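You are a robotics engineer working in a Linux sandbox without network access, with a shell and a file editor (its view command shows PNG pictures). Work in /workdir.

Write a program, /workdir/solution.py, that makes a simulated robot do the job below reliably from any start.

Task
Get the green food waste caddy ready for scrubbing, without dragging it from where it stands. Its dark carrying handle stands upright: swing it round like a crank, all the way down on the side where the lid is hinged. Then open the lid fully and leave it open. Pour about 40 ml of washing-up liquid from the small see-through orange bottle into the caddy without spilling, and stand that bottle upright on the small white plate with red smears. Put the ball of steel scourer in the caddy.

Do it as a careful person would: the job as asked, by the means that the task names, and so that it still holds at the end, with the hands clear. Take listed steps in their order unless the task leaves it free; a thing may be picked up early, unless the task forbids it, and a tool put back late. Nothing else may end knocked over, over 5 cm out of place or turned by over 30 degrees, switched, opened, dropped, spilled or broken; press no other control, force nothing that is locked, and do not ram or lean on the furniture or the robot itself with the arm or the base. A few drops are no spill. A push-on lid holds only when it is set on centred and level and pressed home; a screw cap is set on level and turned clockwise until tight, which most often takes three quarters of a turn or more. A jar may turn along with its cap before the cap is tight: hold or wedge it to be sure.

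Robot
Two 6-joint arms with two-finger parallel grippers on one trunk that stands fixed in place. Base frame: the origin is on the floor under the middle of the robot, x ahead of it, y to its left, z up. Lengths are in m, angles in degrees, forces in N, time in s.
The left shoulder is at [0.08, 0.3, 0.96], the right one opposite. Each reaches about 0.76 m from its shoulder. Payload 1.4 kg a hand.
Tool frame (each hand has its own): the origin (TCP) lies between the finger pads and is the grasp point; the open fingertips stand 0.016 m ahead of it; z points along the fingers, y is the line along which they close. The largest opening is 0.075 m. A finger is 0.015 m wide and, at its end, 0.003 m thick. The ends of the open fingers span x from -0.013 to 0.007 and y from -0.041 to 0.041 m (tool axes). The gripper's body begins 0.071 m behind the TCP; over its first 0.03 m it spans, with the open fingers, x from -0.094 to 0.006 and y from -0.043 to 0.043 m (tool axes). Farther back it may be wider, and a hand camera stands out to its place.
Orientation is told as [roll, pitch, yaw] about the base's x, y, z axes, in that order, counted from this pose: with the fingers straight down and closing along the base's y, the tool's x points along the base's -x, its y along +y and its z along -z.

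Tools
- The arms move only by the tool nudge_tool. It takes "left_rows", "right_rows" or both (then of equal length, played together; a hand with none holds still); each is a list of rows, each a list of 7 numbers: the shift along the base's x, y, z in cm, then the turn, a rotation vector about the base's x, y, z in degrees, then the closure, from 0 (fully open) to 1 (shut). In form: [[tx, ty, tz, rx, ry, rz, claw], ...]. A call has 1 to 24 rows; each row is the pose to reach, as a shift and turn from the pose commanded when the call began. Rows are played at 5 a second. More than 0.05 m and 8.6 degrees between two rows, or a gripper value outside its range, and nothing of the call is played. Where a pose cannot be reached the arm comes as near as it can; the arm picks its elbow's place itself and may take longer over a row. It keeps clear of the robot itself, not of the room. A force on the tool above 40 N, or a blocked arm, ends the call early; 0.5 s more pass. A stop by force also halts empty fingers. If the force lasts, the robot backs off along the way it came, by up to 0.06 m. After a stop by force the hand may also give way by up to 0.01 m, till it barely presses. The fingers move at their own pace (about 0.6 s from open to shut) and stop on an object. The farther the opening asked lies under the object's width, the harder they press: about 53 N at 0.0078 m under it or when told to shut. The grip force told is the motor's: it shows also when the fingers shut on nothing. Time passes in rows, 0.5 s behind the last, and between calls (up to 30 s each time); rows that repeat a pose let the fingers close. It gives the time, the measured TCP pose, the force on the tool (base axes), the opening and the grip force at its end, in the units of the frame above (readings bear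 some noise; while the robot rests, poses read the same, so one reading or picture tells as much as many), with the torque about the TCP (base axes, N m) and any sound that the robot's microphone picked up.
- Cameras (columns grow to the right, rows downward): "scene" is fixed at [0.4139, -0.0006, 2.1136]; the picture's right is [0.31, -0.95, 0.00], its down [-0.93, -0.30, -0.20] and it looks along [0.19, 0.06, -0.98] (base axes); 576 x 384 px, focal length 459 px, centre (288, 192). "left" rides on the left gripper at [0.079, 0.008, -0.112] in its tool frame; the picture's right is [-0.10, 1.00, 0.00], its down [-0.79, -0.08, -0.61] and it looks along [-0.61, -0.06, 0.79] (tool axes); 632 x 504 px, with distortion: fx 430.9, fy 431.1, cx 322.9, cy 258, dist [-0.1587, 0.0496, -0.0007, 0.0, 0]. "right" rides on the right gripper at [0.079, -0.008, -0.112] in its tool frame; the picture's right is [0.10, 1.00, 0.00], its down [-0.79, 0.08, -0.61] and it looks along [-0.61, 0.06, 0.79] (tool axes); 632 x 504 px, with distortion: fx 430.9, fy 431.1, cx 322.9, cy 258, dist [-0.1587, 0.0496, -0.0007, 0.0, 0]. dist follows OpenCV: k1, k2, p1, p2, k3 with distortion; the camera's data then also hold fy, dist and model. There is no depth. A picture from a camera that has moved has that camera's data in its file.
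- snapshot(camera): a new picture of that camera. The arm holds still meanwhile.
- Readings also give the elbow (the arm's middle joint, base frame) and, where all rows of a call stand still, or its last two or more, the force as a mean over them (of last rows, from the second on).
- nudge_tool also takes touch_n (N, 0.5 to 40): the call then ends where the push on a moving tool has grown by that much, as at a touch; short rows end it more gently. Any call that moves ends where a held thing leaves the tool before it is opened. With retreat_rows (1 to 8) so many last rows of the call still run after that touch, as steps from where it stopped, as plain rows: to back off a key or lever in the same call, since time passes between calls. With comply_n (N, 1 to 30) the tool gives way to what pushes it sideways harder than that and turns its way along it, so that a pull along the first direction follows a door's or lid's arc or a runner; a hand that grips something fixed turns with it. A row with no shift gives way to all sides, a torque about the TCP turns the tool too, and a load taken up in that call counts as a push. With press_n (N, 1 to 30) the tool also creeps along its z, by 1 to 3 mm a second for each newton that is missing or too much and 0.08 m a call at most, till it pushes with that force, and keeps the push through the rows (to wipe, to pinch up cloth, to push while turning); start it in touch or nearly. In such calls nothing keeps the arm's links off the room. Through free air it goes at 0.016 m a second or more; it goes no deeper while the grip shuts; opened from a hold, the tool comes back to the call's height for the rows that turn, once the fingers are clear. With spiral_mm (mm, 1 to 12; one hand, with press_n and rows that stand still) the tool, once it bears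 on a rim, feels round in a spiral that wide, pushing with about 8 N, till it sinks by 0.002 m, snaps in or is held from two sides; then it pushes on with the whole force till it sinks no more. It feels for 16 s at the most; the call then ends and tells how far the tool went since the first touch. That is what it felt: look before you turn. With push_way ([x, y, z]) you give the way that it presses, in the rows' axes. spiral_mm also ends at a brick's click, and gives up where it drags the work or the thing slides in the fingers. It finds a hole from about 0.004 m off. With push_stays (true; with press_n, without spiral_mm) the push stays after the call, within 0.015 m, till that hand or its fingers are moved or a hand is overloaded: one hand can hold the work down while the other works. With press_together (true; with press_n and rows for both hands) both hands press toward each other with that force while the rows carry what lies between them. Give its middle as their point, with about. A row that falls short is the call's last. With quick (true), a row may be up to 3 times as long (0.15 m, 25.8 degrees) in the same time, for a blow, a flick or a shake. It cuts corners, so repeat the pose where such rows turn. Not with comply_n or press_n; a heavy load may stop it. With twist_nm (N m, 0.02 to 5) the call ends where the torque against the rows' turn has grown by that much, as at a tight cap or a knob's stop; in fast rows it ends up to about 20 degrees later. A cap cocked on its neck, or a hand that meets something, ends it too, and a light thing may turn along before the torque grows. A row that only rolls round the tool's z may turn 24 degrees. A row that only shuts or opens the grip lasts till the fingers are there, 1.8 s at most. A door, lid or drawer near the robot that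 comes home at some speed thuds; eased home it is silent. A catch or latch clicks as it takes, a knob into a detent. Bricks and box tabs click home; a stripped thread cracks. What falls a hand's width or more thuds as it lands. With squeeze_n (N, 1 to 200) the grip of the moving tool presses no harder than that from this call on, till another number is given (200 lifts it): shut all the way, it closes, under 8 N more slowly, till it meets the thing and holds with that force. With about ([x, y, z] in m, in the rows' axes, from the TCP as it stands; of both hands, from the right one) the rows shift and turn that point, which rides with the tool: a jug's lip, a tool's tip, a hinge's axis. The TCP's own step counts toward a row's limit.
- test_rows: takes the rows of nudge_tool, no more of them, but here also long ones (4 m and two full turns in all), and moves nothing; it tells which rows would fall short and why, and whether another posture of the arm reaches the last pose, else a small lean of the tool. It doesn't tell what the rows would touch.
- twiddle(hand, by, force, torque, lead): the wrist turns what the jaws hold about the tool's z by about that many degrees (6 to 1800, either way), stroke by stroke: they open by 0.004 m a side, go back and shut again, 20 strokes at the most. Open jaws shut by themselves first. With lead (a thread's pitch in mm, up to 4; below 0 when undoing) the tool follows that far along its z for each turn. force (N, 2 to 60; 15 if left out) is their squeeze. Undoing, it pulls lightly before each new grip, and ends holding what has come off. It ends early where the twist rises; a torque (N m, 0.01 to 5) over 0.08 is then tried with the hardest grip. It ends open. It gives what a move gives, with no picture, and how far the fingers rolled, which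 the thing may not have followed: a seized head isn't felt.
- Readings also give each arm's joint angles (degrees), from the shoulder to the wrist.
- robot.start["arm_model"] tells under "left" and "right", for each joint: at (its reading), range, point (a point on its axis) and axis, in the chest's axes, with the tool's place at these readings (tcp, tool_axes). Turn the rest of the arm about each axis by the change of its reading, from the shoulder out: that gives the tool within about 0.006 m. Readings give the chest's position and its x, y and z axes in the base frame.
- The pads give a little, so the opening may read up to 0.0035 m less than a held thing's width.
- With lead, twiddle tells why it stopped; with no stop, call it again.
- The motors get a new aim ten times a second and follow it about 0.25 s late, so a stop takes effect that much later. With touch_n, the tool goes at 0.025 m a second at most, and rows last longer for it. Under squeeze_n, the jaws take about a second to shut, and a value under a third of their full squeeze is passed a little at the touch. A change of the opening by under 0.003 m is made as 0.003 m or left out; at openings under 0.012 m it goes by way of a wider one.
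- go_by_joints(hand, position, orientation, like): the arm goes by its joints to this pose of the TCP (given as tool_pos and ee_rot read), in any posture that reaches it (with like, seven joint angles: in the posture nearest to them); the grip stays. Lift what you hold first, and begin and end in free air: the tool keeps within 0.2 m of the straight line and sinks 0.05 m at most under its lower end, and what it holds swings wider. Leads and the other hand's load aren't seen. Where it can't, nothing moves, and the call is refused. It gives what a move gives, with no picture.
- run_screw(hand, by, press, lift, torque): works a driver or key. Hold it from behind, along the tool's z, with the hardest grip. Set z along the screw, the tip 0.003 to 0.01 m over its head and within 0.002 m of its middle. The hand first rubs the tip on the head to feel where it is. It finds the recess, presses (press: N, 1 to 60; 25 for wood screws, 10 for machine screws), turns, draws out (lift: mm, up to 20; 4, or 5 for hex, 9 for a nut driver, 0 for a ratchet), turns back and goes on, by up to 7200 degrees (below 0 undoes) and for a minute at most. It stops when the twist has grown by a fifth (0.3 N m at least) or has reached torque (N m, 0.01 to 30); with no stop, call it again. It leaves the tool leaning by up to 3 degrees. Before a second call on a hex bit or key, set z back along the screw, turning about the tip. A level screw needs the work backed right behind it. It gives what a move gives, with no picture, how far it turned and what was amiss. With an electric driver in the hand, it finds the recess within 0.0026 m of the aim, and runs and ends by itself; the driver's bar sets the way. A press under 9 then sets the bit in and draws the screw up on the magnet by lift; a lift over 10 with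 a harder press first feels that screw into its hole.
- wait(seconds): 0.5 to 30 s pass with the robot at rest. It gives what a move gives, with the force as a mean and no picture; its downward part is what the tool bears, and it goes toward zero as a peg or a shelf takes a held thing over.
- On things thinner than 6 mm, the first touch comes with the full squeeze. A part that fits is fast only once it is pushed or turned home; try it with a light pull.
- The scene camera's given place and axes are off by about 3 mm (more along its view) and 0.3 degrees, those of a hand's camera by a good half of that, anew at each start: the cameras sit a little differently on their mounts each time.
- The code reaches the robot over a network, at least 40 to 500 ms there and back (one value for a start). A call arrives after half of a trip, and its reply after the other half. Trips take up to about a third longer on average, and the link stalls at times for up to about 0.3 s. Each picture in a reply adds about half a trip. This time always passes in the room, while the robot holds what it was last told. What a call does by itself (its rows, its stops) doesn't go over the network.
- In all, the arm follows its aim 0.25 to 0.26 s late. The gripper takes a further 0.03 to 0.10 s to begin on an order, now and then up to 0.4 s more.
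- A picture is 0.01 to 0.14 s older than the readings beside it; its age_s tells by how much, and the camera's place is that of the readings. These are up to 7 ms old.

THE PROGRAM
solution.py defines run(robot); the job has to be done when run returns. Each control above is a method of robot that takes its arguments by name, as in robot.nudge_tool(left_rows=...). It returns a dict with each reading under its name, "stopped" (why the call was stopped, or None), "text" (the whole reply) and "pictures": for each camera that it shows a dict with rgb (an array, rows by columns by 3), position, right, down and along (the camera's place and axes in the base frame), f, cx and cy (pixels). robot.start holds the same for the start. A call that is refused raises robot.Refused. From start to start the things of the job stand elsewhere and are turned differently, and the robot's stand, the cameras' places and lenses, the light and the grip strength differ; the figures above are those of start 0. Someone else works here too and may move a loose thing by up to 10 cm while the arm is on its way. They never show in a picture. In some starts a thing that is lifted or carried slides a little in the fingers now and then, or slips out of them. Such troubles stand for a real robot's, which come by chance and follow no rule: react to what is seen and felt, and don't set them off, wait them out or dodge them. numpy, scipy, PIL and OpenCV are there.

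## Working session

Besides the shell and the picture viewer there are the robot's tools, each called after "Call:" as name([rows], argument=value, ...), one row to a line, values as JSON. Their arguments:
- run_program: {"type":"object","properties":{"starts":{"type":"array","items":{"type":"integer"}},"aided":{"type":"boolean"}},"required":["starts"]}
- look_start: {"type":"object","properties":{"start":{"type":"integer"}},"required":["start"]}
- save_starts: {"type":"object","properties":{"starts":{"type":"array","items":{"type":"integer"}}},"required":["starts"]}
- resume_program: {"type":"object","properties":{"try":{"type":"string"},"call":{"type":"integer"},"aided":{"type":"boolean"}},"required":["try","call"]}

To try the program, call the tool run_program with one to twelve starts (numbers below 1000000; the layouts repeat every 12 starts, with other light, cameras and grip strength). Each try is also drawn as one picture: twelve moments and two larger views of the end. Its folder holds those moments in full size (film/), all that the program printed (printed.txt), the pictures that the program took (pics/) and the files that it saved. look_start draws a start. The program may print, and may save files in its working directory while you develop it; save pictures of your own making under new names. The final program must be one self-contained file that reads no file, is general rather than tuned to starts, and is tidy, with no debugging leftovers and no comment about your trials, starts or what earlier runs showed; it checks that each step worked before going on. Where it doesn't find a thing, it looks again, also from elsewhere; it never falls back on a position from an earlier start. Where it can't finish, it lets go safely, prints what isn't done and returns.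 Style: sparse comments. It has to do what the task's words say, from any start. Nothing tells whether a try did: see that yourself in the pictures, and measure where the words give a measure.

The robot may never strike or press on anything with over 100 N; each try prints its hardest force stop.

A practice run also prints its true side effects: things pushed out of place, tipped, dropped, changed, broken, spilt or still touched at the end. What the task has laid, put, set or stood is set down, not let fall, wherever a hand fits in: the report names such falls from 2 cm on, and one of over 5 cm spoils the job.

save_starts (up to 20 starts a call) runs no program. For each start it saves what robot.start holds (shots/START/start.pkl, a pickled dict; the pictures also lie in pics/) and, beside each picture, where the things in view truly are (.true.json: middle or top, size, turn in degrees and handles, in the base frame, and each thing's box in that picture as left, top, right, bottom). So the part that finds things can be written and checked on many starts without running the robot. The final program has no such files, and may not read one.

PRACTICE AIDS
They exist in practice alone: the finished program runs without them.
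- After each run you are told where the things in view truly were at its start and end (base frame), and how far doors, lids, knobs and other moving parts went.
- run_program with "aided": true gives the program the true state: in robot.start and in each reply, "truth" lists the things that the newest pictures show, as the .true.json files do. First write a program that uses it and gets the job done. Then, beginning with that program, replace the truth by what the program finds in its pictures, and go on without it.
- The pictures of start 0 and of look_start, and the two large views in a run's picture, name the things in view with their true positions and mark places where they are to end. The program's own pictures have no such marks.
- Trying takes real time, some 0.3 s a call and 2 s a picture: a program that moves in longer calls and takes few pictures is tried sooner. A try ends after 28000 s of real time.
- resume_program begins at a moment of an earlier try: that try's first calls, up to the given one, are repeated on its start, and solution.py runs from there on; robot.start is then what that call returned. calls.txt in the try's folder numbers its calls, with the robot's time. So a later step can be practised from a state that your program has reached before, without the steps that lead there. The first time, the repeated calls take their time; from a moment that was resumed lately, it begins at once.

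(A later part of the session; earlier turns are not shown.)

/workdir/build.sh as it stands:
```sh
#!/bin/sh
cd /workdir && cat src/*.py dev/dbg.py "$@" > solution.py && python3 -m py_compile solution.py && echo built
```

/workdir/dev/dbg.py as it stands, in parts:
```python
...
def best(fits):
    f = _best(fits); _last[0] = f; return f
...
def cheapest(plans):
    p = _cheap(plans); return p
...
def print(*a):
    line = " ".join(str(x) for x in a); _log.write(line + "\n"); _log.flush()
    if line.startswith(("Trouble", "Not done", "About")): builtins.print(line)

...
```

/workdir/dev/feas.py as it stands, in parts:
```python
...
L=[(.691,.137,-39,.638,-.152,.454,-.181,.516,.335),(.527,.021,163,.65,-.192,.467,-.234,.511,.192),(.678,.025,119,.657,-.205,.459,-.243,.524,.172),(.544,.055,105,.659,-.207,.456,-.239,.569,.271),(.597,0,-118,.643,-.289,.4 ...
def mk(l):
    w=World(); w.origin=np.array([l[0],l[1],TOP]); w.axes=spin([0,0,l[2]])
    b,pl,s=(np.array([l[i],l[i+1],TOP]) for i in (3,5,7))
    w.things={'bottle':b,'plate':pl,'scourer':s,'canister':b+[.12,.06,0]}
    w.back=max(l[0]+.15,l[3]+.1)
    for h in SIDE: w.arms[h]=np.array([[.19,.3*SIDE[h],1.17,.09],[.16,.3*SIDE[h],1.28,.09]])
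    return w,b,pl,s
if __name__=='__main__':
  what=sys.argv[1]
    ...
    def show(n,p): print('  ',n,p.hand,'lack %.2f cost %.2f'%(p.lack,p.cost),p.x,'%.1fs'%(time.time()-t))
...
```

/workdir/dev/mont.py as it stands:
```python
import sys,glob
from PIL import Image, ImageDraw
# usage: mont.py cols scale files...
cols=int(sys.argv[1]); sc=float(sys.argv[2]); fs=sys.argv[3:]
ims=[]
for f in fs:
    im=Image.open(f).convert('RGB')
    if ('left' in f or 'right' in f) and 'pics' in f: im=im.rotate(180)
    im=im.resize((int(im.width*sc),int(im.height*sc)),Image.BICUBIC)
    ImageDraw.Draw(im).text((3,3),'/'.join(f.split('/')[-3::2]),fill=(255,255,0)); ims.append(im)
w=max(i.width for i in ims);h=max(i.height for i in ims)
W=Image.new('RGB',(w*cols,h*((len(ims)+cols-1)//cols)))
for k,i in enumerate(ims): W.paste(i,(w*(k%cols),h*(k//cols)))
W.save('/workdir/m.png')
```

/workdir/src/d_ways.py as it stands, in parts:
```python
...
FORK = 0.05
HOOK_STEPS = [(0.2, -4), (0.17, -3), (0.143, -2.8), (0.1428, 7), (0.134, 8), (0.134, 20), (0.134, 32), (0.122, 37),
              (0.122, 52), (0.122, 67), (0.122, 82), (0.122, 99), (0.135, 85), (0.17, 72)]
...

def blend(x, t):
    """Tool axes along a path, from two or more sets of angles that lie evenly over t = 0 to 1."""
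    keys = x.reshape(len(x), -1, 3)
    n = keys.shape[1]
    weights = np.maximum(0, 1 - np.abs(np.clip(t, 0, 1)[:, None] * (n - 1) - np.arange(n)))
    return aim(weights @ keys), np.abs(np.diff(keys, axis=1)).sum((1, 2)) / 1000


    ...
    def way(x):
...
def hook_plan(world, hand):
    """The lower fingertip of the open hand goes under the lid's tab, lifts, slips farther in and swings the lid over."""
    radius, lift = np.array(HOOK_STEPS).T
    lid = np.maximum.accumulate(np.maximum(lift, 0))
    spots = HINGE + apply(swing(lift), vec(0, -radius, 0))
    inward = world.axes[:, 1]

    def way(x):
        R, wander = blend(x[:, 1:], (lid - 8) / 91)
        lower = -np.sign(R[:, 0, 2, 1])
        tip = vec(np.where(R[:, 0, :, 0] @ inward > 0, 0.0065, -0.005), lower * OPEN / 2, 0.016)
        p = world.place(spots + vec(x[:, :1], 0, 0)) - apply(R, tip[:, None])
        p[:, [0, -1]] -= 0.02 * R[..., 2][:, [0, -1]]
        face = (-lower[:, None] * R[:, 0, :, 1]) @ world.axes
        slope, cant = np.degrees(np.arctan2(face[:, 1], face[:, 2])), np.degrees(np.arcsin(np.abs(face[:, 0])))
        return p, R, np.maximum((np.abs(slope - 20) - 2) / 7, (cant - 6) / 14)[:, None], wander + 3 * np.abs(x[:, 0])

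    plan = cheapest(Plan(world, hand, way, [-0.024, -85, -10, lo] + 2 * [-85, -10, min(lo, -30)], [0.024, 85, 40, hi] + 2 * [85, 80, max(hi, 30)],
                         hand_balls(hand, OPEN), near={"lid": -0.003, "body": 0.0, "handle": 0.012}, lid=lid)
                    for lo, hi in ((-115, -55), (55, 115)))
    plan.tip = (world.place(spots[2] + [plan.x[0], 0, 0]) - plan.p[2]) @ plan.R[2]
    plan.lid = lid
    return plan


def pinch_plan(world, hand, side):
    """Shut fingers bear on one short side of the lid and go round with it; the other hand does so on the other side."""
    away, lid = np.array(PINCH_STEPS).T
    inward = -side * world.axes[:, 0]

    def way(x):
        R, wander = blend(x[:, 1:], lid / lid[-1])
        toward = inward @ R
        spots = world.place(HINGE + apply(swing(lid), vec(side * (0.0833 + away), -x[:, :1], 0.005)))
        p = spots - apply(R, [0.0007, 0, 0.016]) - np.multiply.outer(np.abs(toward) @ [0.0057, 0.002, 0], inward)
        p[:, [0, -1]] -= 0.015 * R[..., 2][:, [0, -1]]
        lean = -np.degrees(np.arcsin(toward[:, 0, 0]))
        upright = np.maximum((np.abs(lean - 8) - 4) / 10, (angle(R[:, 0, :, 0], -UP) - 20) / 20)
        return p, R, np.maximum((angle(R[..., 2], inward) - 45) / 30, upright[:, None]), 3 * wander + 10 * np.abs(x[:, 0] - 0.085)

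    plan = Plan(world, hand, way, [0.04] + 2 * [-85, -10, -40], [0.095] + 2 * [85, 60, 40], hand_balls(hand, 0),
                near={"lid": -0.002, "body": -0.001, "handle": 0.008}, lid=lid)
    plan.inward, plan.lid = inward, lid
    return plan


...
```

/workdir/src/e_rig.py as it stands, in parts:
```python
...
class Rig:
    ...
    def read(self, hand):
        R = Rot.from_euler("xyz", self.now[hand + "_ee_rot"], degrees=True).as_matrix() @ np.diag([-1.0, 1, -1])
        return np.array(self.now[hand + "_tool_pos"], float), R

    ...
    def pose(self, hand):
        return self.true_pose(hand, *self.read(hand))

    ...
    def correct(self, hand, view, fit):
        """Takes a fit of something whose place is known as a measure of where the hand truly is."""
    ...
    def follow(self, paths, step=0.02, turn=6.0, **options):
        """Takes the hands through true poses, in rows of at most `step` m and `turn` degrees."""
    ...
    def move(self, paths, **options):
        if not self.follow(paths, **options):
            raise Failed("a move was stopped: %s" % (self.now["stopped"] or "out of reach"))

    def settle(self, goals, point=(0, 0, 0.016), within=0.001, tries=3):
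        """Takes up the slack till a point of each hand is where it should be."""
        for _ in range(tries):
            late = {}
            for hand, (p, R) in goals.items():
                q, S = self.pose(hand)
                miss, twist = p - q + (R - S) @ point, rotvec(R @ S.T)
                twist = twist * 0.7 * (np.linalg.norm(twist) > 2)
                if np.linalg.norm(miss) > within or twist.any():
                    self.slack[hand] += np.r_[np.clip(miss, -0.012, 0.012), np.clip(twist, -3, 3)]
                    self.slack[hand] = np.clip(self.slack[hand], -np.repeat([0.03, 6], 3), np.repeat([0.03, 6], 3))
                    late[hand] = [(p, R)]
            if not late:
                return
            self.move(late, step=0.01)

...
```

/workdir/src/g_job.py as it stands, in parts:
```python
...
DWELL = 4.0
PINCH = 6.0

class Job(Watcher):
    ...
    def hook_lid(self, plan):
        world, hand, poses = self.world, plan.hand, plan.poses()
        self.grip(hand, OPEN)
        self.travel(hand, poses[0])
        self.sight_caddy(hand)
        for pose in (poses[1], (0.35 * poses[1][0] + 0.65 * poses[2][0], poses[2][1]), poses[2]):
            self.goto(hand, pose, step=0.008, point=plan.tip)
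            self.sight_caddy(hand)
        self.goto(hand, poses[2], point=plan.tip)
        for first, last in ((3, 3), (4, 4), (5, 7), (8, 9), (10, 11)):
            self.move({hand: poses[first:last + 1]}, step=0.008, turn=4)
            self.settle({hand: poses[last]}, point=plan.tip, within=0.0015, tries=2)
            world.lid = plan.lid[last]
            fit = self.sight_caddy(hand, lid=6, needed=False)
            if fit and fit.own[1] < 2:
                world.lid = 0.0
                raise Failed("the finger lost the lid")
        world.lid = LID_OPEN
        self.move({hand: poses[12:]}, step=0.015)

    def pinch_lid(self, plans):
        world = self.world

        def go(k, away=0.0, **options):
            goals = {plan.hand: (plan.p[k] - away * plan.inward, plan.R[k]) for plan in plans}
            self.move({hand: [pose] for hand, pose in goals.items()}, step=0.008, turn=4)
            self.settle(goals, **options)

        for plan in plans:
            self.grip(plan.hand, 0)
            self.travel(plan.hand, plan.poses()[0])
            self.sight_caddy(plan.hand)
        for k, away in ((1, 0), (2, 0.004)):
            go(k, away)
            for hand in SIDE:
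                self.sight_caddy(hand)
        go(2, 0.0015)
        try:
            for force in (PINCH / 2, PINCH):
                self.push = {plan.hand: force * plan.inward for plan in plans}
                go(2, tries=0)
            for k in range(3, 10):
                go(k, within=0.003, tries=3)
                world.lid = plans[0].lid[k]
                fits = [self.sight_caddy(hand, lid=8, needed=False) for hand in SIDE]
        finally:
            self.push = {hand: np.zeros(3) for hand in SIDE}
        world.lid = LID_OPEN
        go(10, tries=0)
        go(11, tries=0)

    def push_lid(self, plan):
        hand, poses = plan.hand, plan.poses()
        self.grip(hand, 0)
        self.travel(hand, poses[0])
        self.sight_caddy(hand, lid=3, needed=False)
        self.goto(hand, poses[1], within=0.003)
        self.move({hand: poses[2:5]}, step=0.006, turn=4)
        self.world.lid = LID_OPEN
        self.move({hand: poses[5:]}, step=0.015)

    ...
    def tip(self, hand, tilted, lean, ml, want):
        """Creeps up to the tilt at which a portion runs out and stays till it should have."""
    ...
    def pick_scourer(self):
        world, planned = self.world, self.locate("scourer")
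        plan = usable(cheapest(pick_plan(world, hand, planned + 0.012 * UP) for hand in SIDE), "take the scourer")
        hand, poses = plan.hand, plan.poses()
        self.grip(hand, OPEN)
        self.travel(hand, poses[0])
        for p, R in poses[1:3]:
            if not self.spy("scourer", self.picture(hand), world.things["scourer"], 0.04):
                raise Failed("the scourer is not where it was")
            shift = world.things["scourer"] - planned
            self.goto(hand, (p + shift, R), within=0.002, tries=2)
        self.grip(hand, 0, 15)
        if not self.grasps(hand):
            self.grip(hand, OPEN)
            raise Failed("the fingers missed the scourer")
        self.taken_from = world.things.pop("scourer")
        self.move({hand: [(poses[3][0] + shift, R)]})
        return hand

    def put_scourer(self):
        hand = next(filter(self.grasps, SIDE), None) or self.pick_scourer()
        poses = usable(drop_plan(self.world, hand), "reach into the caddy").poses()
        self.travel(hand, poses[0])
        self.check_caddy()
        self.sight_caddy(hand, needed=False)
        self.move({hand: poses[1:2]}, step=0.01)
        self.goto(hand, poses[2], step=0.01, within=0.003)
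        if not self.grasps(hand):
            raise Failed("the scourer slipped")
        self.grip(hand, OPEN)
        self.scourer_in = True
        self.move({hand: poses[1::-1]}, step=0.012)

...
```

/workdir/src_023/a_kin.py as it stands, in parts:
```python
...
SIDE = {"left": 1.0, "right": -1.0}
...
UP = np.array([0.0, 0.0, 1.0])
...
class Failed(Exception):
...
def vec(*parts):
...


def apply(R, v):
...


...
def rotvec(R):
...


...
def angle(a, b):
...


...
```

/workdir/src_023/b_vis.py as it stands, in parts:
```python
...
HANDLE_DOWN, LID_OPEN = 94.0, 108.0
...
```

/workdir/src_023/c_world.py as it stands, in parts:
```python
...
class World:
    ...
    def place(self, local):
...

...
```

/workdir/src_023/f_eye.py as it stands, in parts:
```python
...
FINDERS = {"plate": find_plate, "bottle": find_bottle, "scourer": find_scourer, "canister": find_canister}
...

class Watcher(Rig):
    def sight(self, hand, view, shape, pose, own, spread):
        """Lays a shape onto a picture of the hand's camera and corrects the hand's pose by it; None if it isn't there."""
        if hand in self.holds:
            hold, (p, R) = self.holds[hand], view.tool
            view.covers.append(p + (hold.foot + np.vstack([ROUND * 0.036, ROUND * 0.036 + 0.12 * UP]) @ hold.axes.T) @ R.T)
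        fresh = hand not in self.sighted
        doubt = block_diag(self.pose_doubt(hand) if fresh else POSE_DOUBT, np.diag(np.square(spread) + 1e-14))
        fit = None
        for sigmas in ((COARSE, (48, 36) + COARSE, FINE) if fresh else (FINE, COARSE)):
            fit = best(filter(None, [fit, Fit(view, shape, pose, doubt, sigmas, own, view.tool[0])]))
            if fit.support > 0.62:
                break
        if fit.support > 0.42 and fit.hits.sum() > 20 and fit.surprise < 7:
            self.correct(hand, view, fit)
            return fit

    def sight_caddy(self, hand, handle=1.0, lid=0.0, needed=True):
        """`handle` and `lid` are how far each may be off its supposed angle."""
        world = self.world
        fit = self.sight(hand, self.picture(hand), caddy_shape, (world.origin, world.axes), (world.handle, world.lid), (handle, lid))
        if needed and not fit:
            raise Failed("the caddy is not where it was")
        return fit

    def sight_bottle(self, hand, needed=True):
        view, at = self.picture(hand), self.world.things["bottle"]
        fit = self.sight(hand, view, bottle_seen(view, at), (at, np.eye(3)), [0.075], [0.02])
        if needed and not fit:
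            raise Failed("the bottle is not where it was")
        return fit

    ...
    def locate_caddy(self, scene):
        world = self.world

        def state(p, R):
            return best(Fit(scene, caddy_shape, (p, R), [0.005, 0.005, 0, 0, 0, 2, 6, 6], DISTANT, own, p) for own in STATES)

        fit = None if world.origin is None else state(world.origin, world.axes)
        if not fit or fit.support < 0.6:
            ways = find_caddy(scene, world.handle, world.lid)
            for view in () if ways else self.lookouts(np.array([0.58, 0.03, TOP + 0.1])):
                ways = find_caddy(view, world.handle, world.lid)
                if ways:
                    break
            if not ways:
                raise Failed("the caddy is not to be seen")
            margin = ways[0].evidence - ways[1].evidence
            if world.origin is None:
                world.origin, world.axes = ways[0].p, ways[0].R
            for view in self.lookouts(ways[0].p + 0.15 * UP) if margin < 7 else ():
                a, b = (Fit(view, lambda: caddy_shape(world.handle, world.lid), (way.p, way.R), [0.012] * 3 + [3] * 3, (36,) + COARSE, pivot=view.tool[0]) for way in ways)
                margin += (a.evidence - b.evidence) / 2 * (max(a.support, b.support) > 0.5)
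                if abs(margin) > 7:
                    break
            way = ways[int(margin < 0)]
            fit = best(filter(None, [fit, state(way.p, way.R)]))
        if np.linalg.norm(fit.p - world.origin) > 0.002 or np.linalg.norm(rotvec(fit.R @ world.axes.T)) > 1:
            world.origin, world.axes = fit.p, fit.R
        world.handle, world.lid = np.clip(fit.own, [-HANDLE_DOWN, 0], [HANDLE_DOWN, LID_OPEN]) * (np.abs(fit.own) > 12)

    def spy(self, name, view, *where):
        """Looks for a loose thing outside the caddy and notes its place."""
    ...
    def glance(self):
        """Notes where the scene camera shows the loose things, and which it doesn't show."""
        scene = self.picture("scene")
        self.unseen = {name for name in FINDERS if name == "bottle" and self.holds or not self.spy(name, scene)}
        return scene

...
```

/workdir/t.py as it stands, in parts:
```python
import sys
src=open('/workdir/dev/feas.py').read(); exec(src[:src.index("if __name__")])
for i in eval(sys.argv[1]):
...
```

View /workdir/m.png

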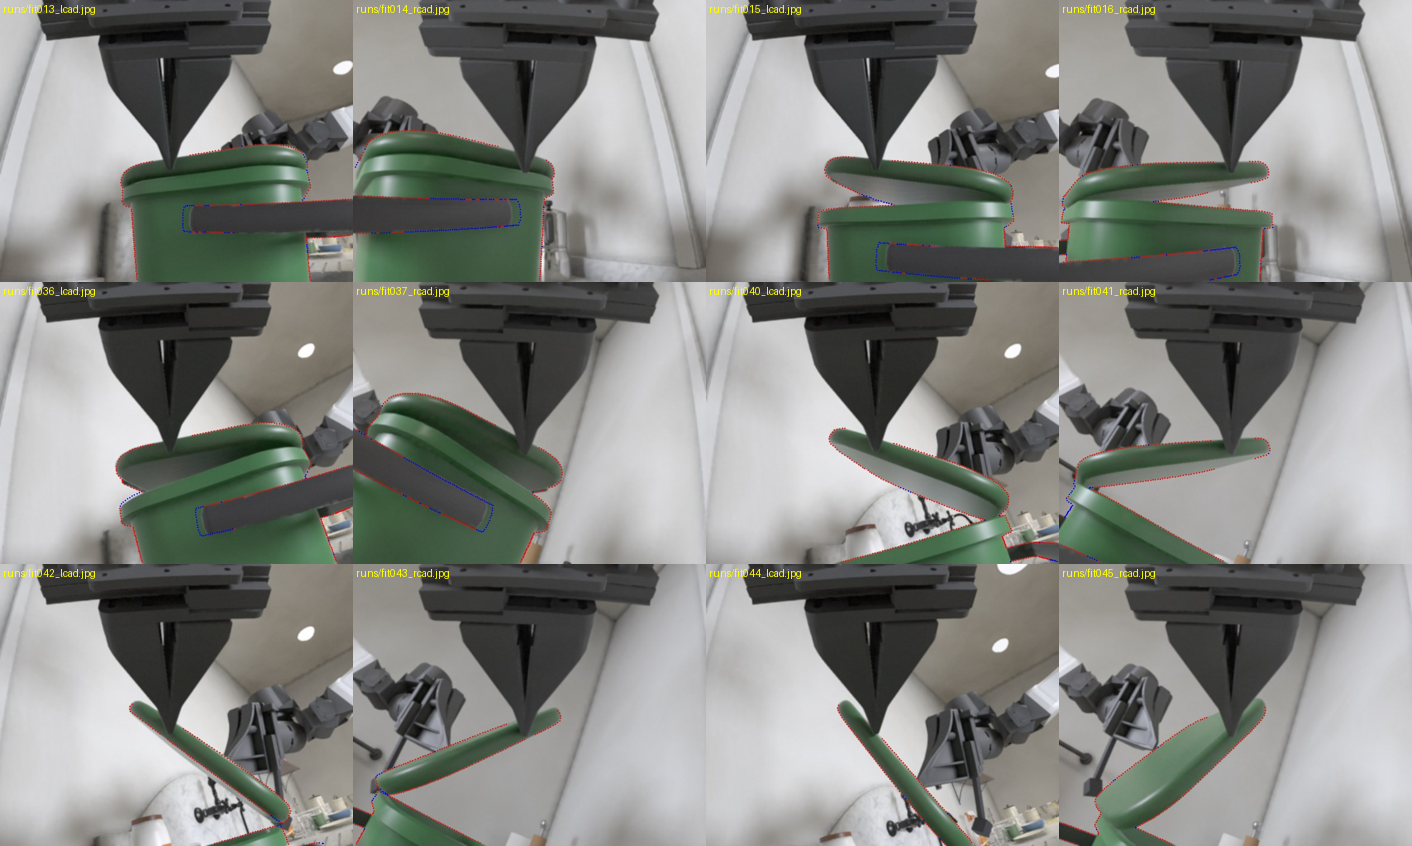

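```bash
cd /workdir && python3 dev/mont.py 2 1.2 runs/024_start63/fit07{2,4}* && grep -h " cad NO" runs/02[0-3]*/log.txt | wc -l;  grep " cad NO" runs/02[0-3]*/log.txt | cut -c1-120 | head -30
```

```text
1
runs/020_start49/log.txt:#15 t69 l cad NO sup 0.00 n 119 surp 0.0 x [-0. -0. -0. -0.  0. -0.] own [93. 99.] sd [4. 4. 4.
```

View /workdir/m.png

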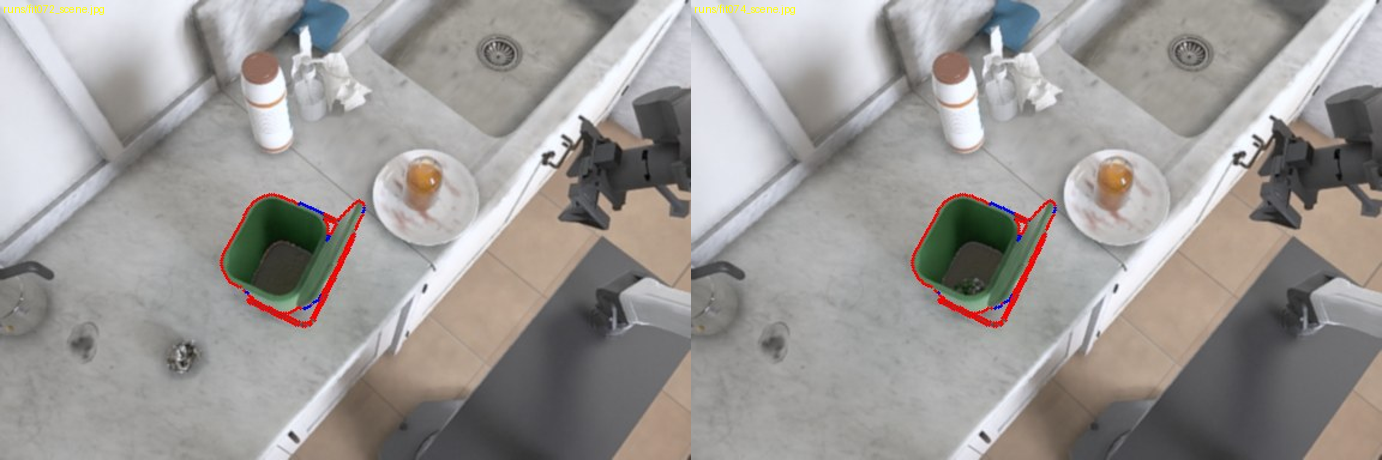

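```bash
cd /workdir && python3 - <<'E'
s=open('src/d_ways.py').read()
a=s.index('HOOK_STEPS'); b=s.index('def blend')
s=s[:a]+'''HOOK_STEPS = [(0.2, -4, 0), (0.17, -3, 0), (0.143, -2.8, 0), (0.1428, 8, 0), (0.138, 9, 1), (0.134, 10, 0), (0.134, 21, 0), (0.134, 32, 0),
              (0.127, 37, 1), (0.123, 43, 0), (0.123, 56, 0), (0.123, 69, 0), (0.123, 84, 0), (0.123, 99, 0), (0.135, 85, 0), (0.17, 72, 0)]
PINCH_STEPS = [(0.05, 0), (0.015, 0), (0, 0), (0, 13), (0, 30), (0, 48), (0, 66), (0, 84), (0, 101), (0.035, 101)]


'''+s[b:]
s=s.replace('''    """The lower fingertip of the open hand goes under the lid's tab, lifts, slips farther in and swings the lid over."""
    radius, lift = np.array(HOOK_STEPS).T
''','''    """The lower fingertip of the open hand goes under the lid's tab, lifts, works farther in and swings the lid over.

    It works in with a sawing stroke along the tab, since the friction of a straight push is enough to tip the caddy.
    """
    radius, lift, saw = np.array(HOOK_STEPS).T
''')
s=s.replace("p = world.place(spots + vec(x[:, :1], 0, 0)) - apply(R, tip[:, None])","p = world.place(spots + vec(x[:, :1] - np.copysign(0.022, x[:, :1]) * saw, 0, 0)) - apply(R, tip[:, None])")
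s=s.replace('''    """Shut fingers bear on one short side of the lid and go round with it; the other hand does so on the other side."""''',
'''    """The upper corner of the shut fingertips bears on one short side of the lid and goes round with it; the other hand does so on the other."""''')
s=s.replace("vec(side * (0.0833 + away), -x[:, :1], 0.005)))","vec(side * (0.0833 + away), -x[:, :1], 0.0035)))")
s=s.replace("p = spots - apply(R, [0.0007, 0, 0.016]) - np.multiply.outer(np.abs(toward) @ [0.0057, 0.002, 0], inward)","p = spots - apply(R, [-0.005, 0, 0.016]) - 0.002 * np.abs(toward[..., 1:2]) * inward")
s=s.replace('''        lean = -np.degrees(np.arcsin(toward[:, 0, 0]))
        upright = np.maximum((np.abs(lean - 8) - 4) / 10, (angle(R[:, 0, :, 0], -UP) - 20) / 20)
        return p, R, np.maximum((angle(R[..., 2], inward) - 45) / 30, upright[:, None]), 3 * wander + 10 * np.abs(x[:, 0] - 0.085)
''','''        lean = -np.degrees(np.arcsin(toward[..., 0]))
        upright = np.maximum((np.abs(lean - 10) - 2) / 10, (angle(R[..., 0], -UP) - 15) / 25)
        return p, R, np.maximum((angle(R[..., 2], inward) - 35) / 40, upright), 3 * wander + 10 * np.abs(x[:, 0] - 0.085)
''')
open('src/d_ways.py','w').write(s)

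s=open('src/f_eye.py').read()
s=s.replace('''    def sight(self, hand, view, shape, pose, own, spread):
        """Lays a shape onto a picture of the hand's camera and corrects the hand's pose by it; None if it isn't there."""''',
'''    def sight(self, hand, view, shape, pose, own, spread, firm=True):
        """Lays a shape onto a picture of the hand's camera, None if it isn't there; a thing that stands firm corrects the hand's pose."""''')
s=s.replace('''            self.correct(hand, view, fit)
            return fit
''','''            if firm:
                self.correct(hand, view, fit)
            return fit
''')
s=s.replace('''    def sight_caddy(self, hand, handle=1.0, lid=0.0, needed=True):''','''    def sight_caddy(self, hand, handle=1.0, lid=0.0, needed=True, firm=True):''')
s=s.replace("(world.handle, world.lid), (handle, lid))\n        if needed","(world.handle, world.lid), (handle, lid), firm)\n        if needed")
s=s.replace('''    def sight_bottle(self''','''    def check_lid(self, hand, lid):
        """The lid must have come along with the hand to that angle, and the caddy must not."""
        self.world.lid = lid
        fit = self.sight_caddy(hand, lid=6, needed=False, firm=False)
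        if not fit or fit.own[1] < 2 or np.linalg.norm(fit.x[:2]) > 0.012:
            self.world.lid = fit.own[1] if fit else 0.0
            raise Failed("the lid did not come along")

    def sight_bottle(self''')
s=s.replace('''            fit = best(filter(None, [fit, state(way.p, way.R)]))
''','''            fit = best(filter(None, [fit, state(way.p, way.R)]))
        if fit.support < 0.42:
            raise Failed("the caddy is not to be seen standing")
''')
s=s.replace('''class Watcher(Rig):
''','''class Watcher(Rig):
    def __init__(self, robot):
        super().__init__(robot)
        self.unseen, self.windows, self.was_green = set(FINDERS), {}, None

''')
s=s.replace("or not self.spy(name, scene)}","or not self.spy(name, scene, *self.windows.get(name, ()))}")
open('src/f_eye.py','w').write(s)

s=open('src/g_job.py').read()
a=s.index('        for first, last in ((3, 3)'); b=s.index('    def pinch_lid')
s=s[:a]+'''        for first, last in ((3, 3), (4, 5), (6, 7), (8, 9), (10, 11), (12, 13)):
            self.move({hand: poses[first:last + 1]}, step=0.008, turn=4)
            self.settle({hand: poses[last]}, point=plan.tip, within=0.002 if last < 4 else 0.004, tries=2)
            if last < 13:
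                self.check_lid(hand, plan.lid[last])
        world.lid = LID_OPEN
        self.move({hand: poses[14:]}, step=0.015)

'''+s[b:]
a=s.index('        go(2, 0.0015)'); b=s.index('    def push_lid')
s=s[:a]+'''        go(2, 0.0015)
        try:
            for force in (PINCH / 3, PINCH):
                self.push = {plan.hand: force * plan.inward for plan in plans}
                go(2, tries=0)
            away = np.mean([(plan.p[2] - self.pose(plan.hand)[0]) @ plan.inward for plan in plans])
            for k in range(3, 9):
                go(k, away, within=0.004, tries=2, twist=False)
                if k < 8:
                    self.check_lid(plans[k % 2].hand, plans[0].lid[k])
            world.lid = LID_OPEN
        finally:
            self.push = {hand: np.zeros(3) for hand in SIDE}
            poses = {hand: self.pose(hand) for hand in SIDE}
            self.follow({plan.hand: [(poses[plan.hand][0] - 0.035 * plan.inward, poses[plan.hand][1])] for plan in plans}, step=0.008)

'''+s[b:]
s=s.replace("PINCH = 6.0","PINCH = 10.0")
s=s.replace('''        self.scourer_in = True
''','''        self.scourer_in, self.windows["scourer"] = True, (self.world.origin, 0.22)
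''')
s=s.replace('''        self.taken_from = world.things.pop("scourer")
''','''        self.taken_from, self.scourer_in = world.things.pop("scourer"), False
        self.windows.clear()
''')
open('src/g_job.py','w').write(s)

s=open('src/e_rig.py').read()
s=s.replace("within=0.001, tries=3):","within=0.001, tries=3, twist=True):")
s=s.replace('''                miss, twist = p - q + (R - S) @ point, rotvec(R @ S.T)
                twist = twist * 0.7 * (np.linalg.norm(twist) > 2)
                if np.linalg.norm(miss) > within or twist.any():
                    self.slack[hand] += np.r_[np.clip(miss, -0.012, 0.012), np.clip(twist, -3, 3)]''','''                miss, turn = p - q + (R - S) @ point, rotvec(R @ S.T)
                turn = turn * 0.7 * (twist and np.linalg.norm(turn) > 2)
                if np.linalg.norm(miss) > within or turn.any():
                    self.slack[hand] += np.r_[np.clip(miss, -0.012, 0.012), np.clip(turn, -3, 3)]''')
open('src/e_rig.py','w').write(s)
E
cat > t2.py <<'E'
import sys
src=open('/workdir/dev/feas.py').read(); exec(src[:src.index("if __name__")])
for i in eval(sys.argv[1]):
    w,b,pl,s=mk(L[i]); w.handle=94.; t=time.time()
    hk=[cheapest(hook_plan(w,h) for h in SIDE) for _ in range(2)]
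    pp=[pinch_plan(w,h,SIDE[h]*np.sign(w.axes[1,0])) for h in SIDE]
    print(i,'hook',[(p.hand[0],round(p.lack,2)) for p in hk],hk[0].x[:4],'pinch',[round(p.lack,2) for p in pp], [p.x for p in pp] if max(p.lack for p in pp)<1.3 else '','%.0fs'%(time.time()-t),flush=True)
E
(python3 t2.py "range(6)" > o1.txt 2>&1 & python3 t2.py "range(6,12)" > o2.txt 2>&1; wait); cat o1.txt o2.txt | sed 's/np.float64//g; s/array//g'
```

```text
0 hook [('l', (0.0)), ('l', (0.0))] [-0.011 -4.855 16.007 75.995] pinch [(0.0), (3.21)]  4s
1 hook [('l', (0.0)), ('l', (0.0))] [ -0.    -39.89    4.317 -70.048] pinch [(0.0), (1.3)]  4s
2 hook [('l', (1.1)), ('l', (0.99))] [  0.024 -43.036  -8.734 -80.428] pinch [(0.0), (0.94)] [([  0.085, -57.185,   9.044,   2.605, -57.285,   8.711,   2.798]), ([ 0.047, 47.155, 16.777,  6.514, 49.293, 10.924,  4.809])] 3s
3 hook [('l', (0.81)), ('l', (0.94))] [  0.018 -72.201  -6.427 -68.873] pinch [(0.0), (0.0)] [([  0.085, -43.539,  11.473,   2.626, -43.63 ,  11.419,   2.621]), ([ 0.086, 75.37 , 13.129,  2.52 , 74.903, 12.068,  1.176])] 4s
4 hook [('r', (0.0)), ('r', (0.0))] [  0.001  34.422   6.308 -69.708] pinch [(0.5), (0.0)] [([  0.063, -67.379,  -2.537,  17.521, -63.825,  -6.653,  20.155]), ([ 0.085, 44.688, 12.093,  2.013, 44.931, 12.094,  2.128])] 5s
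5 hook [('l', (0.0)), ('l', (0.0))] [  0.002 -49.105  11.17  -72.658] pinch [(0.0), (1.48)]  5s
6 hook [('r', (0.0)), ('r', (0.0))] [  -0.      18.699   16.102 -100.059] pinch [(0.0), (1.0)] [([  0.085, -32.131,   9.692,   1.571, -32.321,  10.484,   0.942]), ([  0.057,  58.81 ,   3.201,  -7.981,  51.246, -10.   , -21.476])] 5s
7 hook [('r', (1.74)), ('r', (1.47))] [-0.024 40.574  4.847 57.755] pinch [(0.23), (0.0)] [([  0.085, -64.247,   4.109,   6.705, -64.917,  10.707,   6.608]), ([ 0.085, 52.781, 11.59 ,  2.085, 52.333, 11.429,  1.684])] 3s
8 hook [('r', (0.0)), ('r', (0.0))] [-0.    66.139  8.463 70.384] pinch [(1.01), (0.0)] [([  0.062, -76.966,   3.202,   8.309, -75.62 ,  -8.96 ,  13.419]), ([ 0.085, 39.52 , 10.845, -6.575, 40.038, 11.397, -6.761])] 4s
9 hook [('l', (0.0)), ('l', (0.0))] [  0.001 -58.176   9.436 -70.691] pinch [(0.0), (0.98)] [([  0.085,  -9.814,   9.701,  -2.714, -10.48 ,  10.286,  -2.734]), ([ 0.044, 81.2  , -5.437, -2.225, 81.097,  8.396, -1.249])] 5s
10 hook [('l', (0.0)), ('l', (0.0))] [ -0.001 -56.161  15.363 -78.209] pinch [(0.0), (1.08)] [([  0.085, -14.168,   9.711,   0.602, -14.544,   9.693,   0.476]), ([ 0.083, 85.   ,  0.856, -4.234, 85.   ,  4.048, -4.302])] 5s
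11 hook [('r', (0.0)), ('r', (0.0))] [ 0.003 20.282 10.861 74.648] pinch [(0.0), (1.42)]  5s
```

```bash
cd /workdir && cat > dev/r4.py <<'E'
_und = Job.undone
Job.undone = lambda self: [s for s in _und(self) if "handle" in s[0] or "lid" in s[0]]
E
cat > dev/show.sh <<'E'
#!/bin/sh
# show.sh run from to : compact log
grep -v glance /workdir/runs/$1/log.txt | sed 's/ sd \[.*//; s/  */ /g' | cut -c1-${4:-170} | sed -n "${2:-1},${3:-999}p"
E
chmod +x dev/show.sh; ./build.sh dev/r4.py
```

```text
built
```

Call:
run_program(starts=[62,63,67,66], aided=true)

```text
start 62: the program ran to its end; ended at 233 s after 183 calls; force stops 0; side effects: caddy was pushed out of place; picture: runs/026_start62/film.png
truly, at the start (base frame, m): food waste caddy handle middle [0.678, 0.026, 1.105], turned to 0.0 degrees (shut -94.0, open 94.0); food waste caddy lid middle [0.679, 0.026, 1.065], turned to -0.0 degrees (shut 0.0, open 108.0); washing-up liquid bottle middle [0.657, -0.205, 0.969], turned -58.0 degrees; food waste caddy middle [0.678, 0.025, 0.979], turned 119.0 degrees; side plate middle [0.459, -0.243, 0.91], turned 15.0 degrees; steel scourer middle [0.524, 0.172, 0.912], turned -121.0 degrees; left pan cupboard door middle [0.402, 0.484, 0.51], turned to 0.0 degrees (shut 0.0, open 108.0)
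truly, at the end (base frame, m): food waste caddy handle middle [0.554, -0.016, 1.025], turned to -94.0 degrees (shut -94.0, open 94.0); food waste caddy lid middle [0.532, -0.015, 1.126], turned to 108.0 degrees (shut 0.0, open 108.0); washing-up liquid bottle middle [0.657, -0.205, 0.969], turned -58.0 degrees; food waste caddy middle [0.629, -0.022, 0.979], turned 85.0 degrees; side plate middle [0.459, -0.243, 0.91], turned 15.0 degrees; steel scourer middle [0.524, 0.172, 0.912], turned -121.0 degrees
truly, parts that move: food waste caddy handle turns from -94 (shut) to 94 (open) degrees: 0 at the start, -94 to 0 on the way, -94 at the end; food waste caddy lid turns from 0 (shut) to 108 (open) degrees: -0 at the start, -0 to 108 on the way, 108 at the end; left pan cupboard door turns from 0 (shut) to 108 (open) degrees: 0 at the start, 0 to 0 on the way, 0 at the end; soap pump slides from 0 (shut) to 9 (open) mm: -0 at the start, -0 to -0 on the way, -0 at the end
Trouble: the lid did not come along
Trouble: the lid did not come along
About 0 ml poured.

start 63: the program ran to its end; ended at 113 s after 82 calls; force stops 0; side effects: none; picture: runs/026_start63/film.png
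truly, at the start (base frame, m): food waste caddy handle middle [0.544, 0.056, 1.105], turned to 0.0 degrees (shut -94.0, open 94.0); food waste caddy lid middle [0.545, 0.055, 1.065], turned to -0.0 degrees (shut 0.0, open 108.0); washing-up liquid bottle middle [0.659, -0.207, 0.969], turned 159.0 degrees; food waste caddy middle [0.544, 0.055, 0.979], turned 105.0 degrees; side plate middle [0.457, -0.24, 0.91], turned 167.0 degrees; steel scourer middle [0.569, 0.271, 0.912], turned -96.0 degrees; left pan cupboard door middle [0.402, 0.484, 0.51], turned to 0.0 degrees (shut 0.0, open 108.0)
truly, at the end (base frame, m): food waste caddy handle middle [0.475, 0.035, 1.025], turned to -94.0 degrees (shut -94.0, open 94.0); food waste caddy lid middle [0.453, 0.03, 1.126], turned to 108.0 degrees (shut 0.0, open 108.0); washing-up liquid bottle middle [0.659, -0.207, 0.969], turned 159.0 degrees; food waste caddy middle [0.548, 0.05, 0.979], turned 102.0 degrees; side plate middle [0.457, -0.24, 0.91], turned 167.0 degrees; steel scourer middle [0.569, 0.271, 0.912], turned -96.0 degrees
truly, parts that move: food waste caddy handle turns from -94 (shut) to 94 (open) degrees: 0 at the start, -94 to 0 on the way, -94 at the end; food waste caddy lid turns from 0 (shut) to 108 (open) degrees: -0 at the start, -0 to 108 on the way, 108 at the end; left pan cupboard door turns from 0 (shut) to 108 (open) degrees: 0 at the start, 0 to 0 on the way, 0 at the end; soap pump slides from 0 (shut) to 9 (open) mm: -0 at the start, -0 to -0 on the way, -0 at the end
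Trouble: the caddy is not where it was
Trouble: the caddy is not where it was
Trouble: the lid did not come along
About 0 ml poured.

start 67: the program ran to its end; ended at 167 s after 105 calls; force stops 0; side effects: none; picture: runs/026_start67/film.png
truly, at the start (base frame, m): food waste caddy handle middle [0.629, 0.091, 1.105], turned to 0.0 degrees (shut -94.0, open 94.0); food waste caddy lid middle [0.63, 0.09, 1.065], turned to -0.0 degrees (shut 0.0, open 108.0); washing-up liquid bottle middle [0.603, -0.241, 0.969], turned -4.0 degrees; food waste caddy middle [0.629, 0.09, 0.979], turned 72.0 degrees; side plate middle [0.418, -0.187, 0.91], turned 166.0 degrees; steel scourer middle [0.544, 0.264, 0.912], turned 82.0 degrees
truly, at the end (base frame, m): food waste caddy handle middle [0.586, 0.095, 1.024], turned to -94.0 degrees (shut -94.0, open 94.0); food waste caddy lid middle [0.562, 0.095, 1.125], turned to 108.0 degrees (shut 0.0, open 108.0); washing-up liquid bottle middle [0.603, -0.241, 0.969], turned -4.0 degrees; food waste caddy middle [0.662, 0.093, 0.979], turned 88.0 degrees; side plate middle [0.418, -0.187, 0.91], turned 166.0 degrees; steel scourer middle [0.544, 0.264, 0.912], turned 82.0 degrees
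truly, parts that move: food waste caddy handle turns from -94 (shut) to 94 (open) degrees: 0 at the start, -94 to 0 on the way, -94 at the end; food waste caddy lid turns from 0 (shut) to 108 (open) degrees: -0 at the start, -0 to 108 on the way, 108 at the end; soap pump slides from 0 (shut) to 9 (open) mm: -0 at the start, -0 to -0 on the way, -0 at the end
Trouble: the lid did not come along
Trouble: the lid did not come along
About 0 ml poured.

start 66: the program ran to its end; ended at 141 s after 105 calls; force stops 0; side effects: none; picture: runs/026_start66/film.png
truly, at the start (base frame, m): food waste caddy handle middle [0.634, -0.008, 1.105], turned to 0.0 degrees (shut -94.0, open 94.0); food waste caddy lid middle [0.633, -0.009, 1.065], turned to -0.0 degrees (shut 0.0, open 108.0); washing-up liquid bottle middle [0.814, -0.249, 0.969], turned 101.0 degrees; food waste caddy middle [0.634, -0.008, 0.979], turned -54.0 degrees; side plate middle [0.597, -0.284, 0.91], turned -103.0 degrees; steel scourer middle [0.584, 0.192, 0.912], turned 19.0 degrees; left pan cupboard door middle [0.552, 0.434, 0.51], turned to 0.0 degrees (shut 0.0, open 108.0)
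truly, at the end (base frame, m): food waste caddy handle middle [0.692, 0.036, 1.025], turned to -94.0 degrees (shut -94.0, open 94.0); food waste caddy lid middle [0.709, 0.052, 1.126], turned to 108.0 degrees (shut 0.0, open 108.0); washing-up liquid bottle middle [0.814, -0.249, 0.969], turned 101.0 degrees; food waste caddy middle [0.636, -0.013, 0.979], turned -48.0 degrees; side plate middle [0.597, -0.284, 0.91], turned -103.0 degrees; steel scourer middle [0.584, 0.192, 0.912], turned 19.0 degrees
truly, parts that move: food waste caddy handle turns from -94 (shut) to 94 (open) degrees: 0 at the start, -94 to 0 on the way, -94 at the end; food waste caddy lid turns from 0 (shut) to 108 (open) degrees: -0 at the start, -0 to 108 on the way, 108 at the end; left pan cupboard door turns from 0 (shut) to 108 (open) degrees: 0 at the start, 0 to 0 on the way, 0 at the end; soap pump slides from 0 (shut) to 9 (open) mm: -0 at the start, -0 to -0 on the way, -0 at the end
Trouble: the caddy is not where it was
Trouble: the lid did not come along
About 0 ml poured.
```

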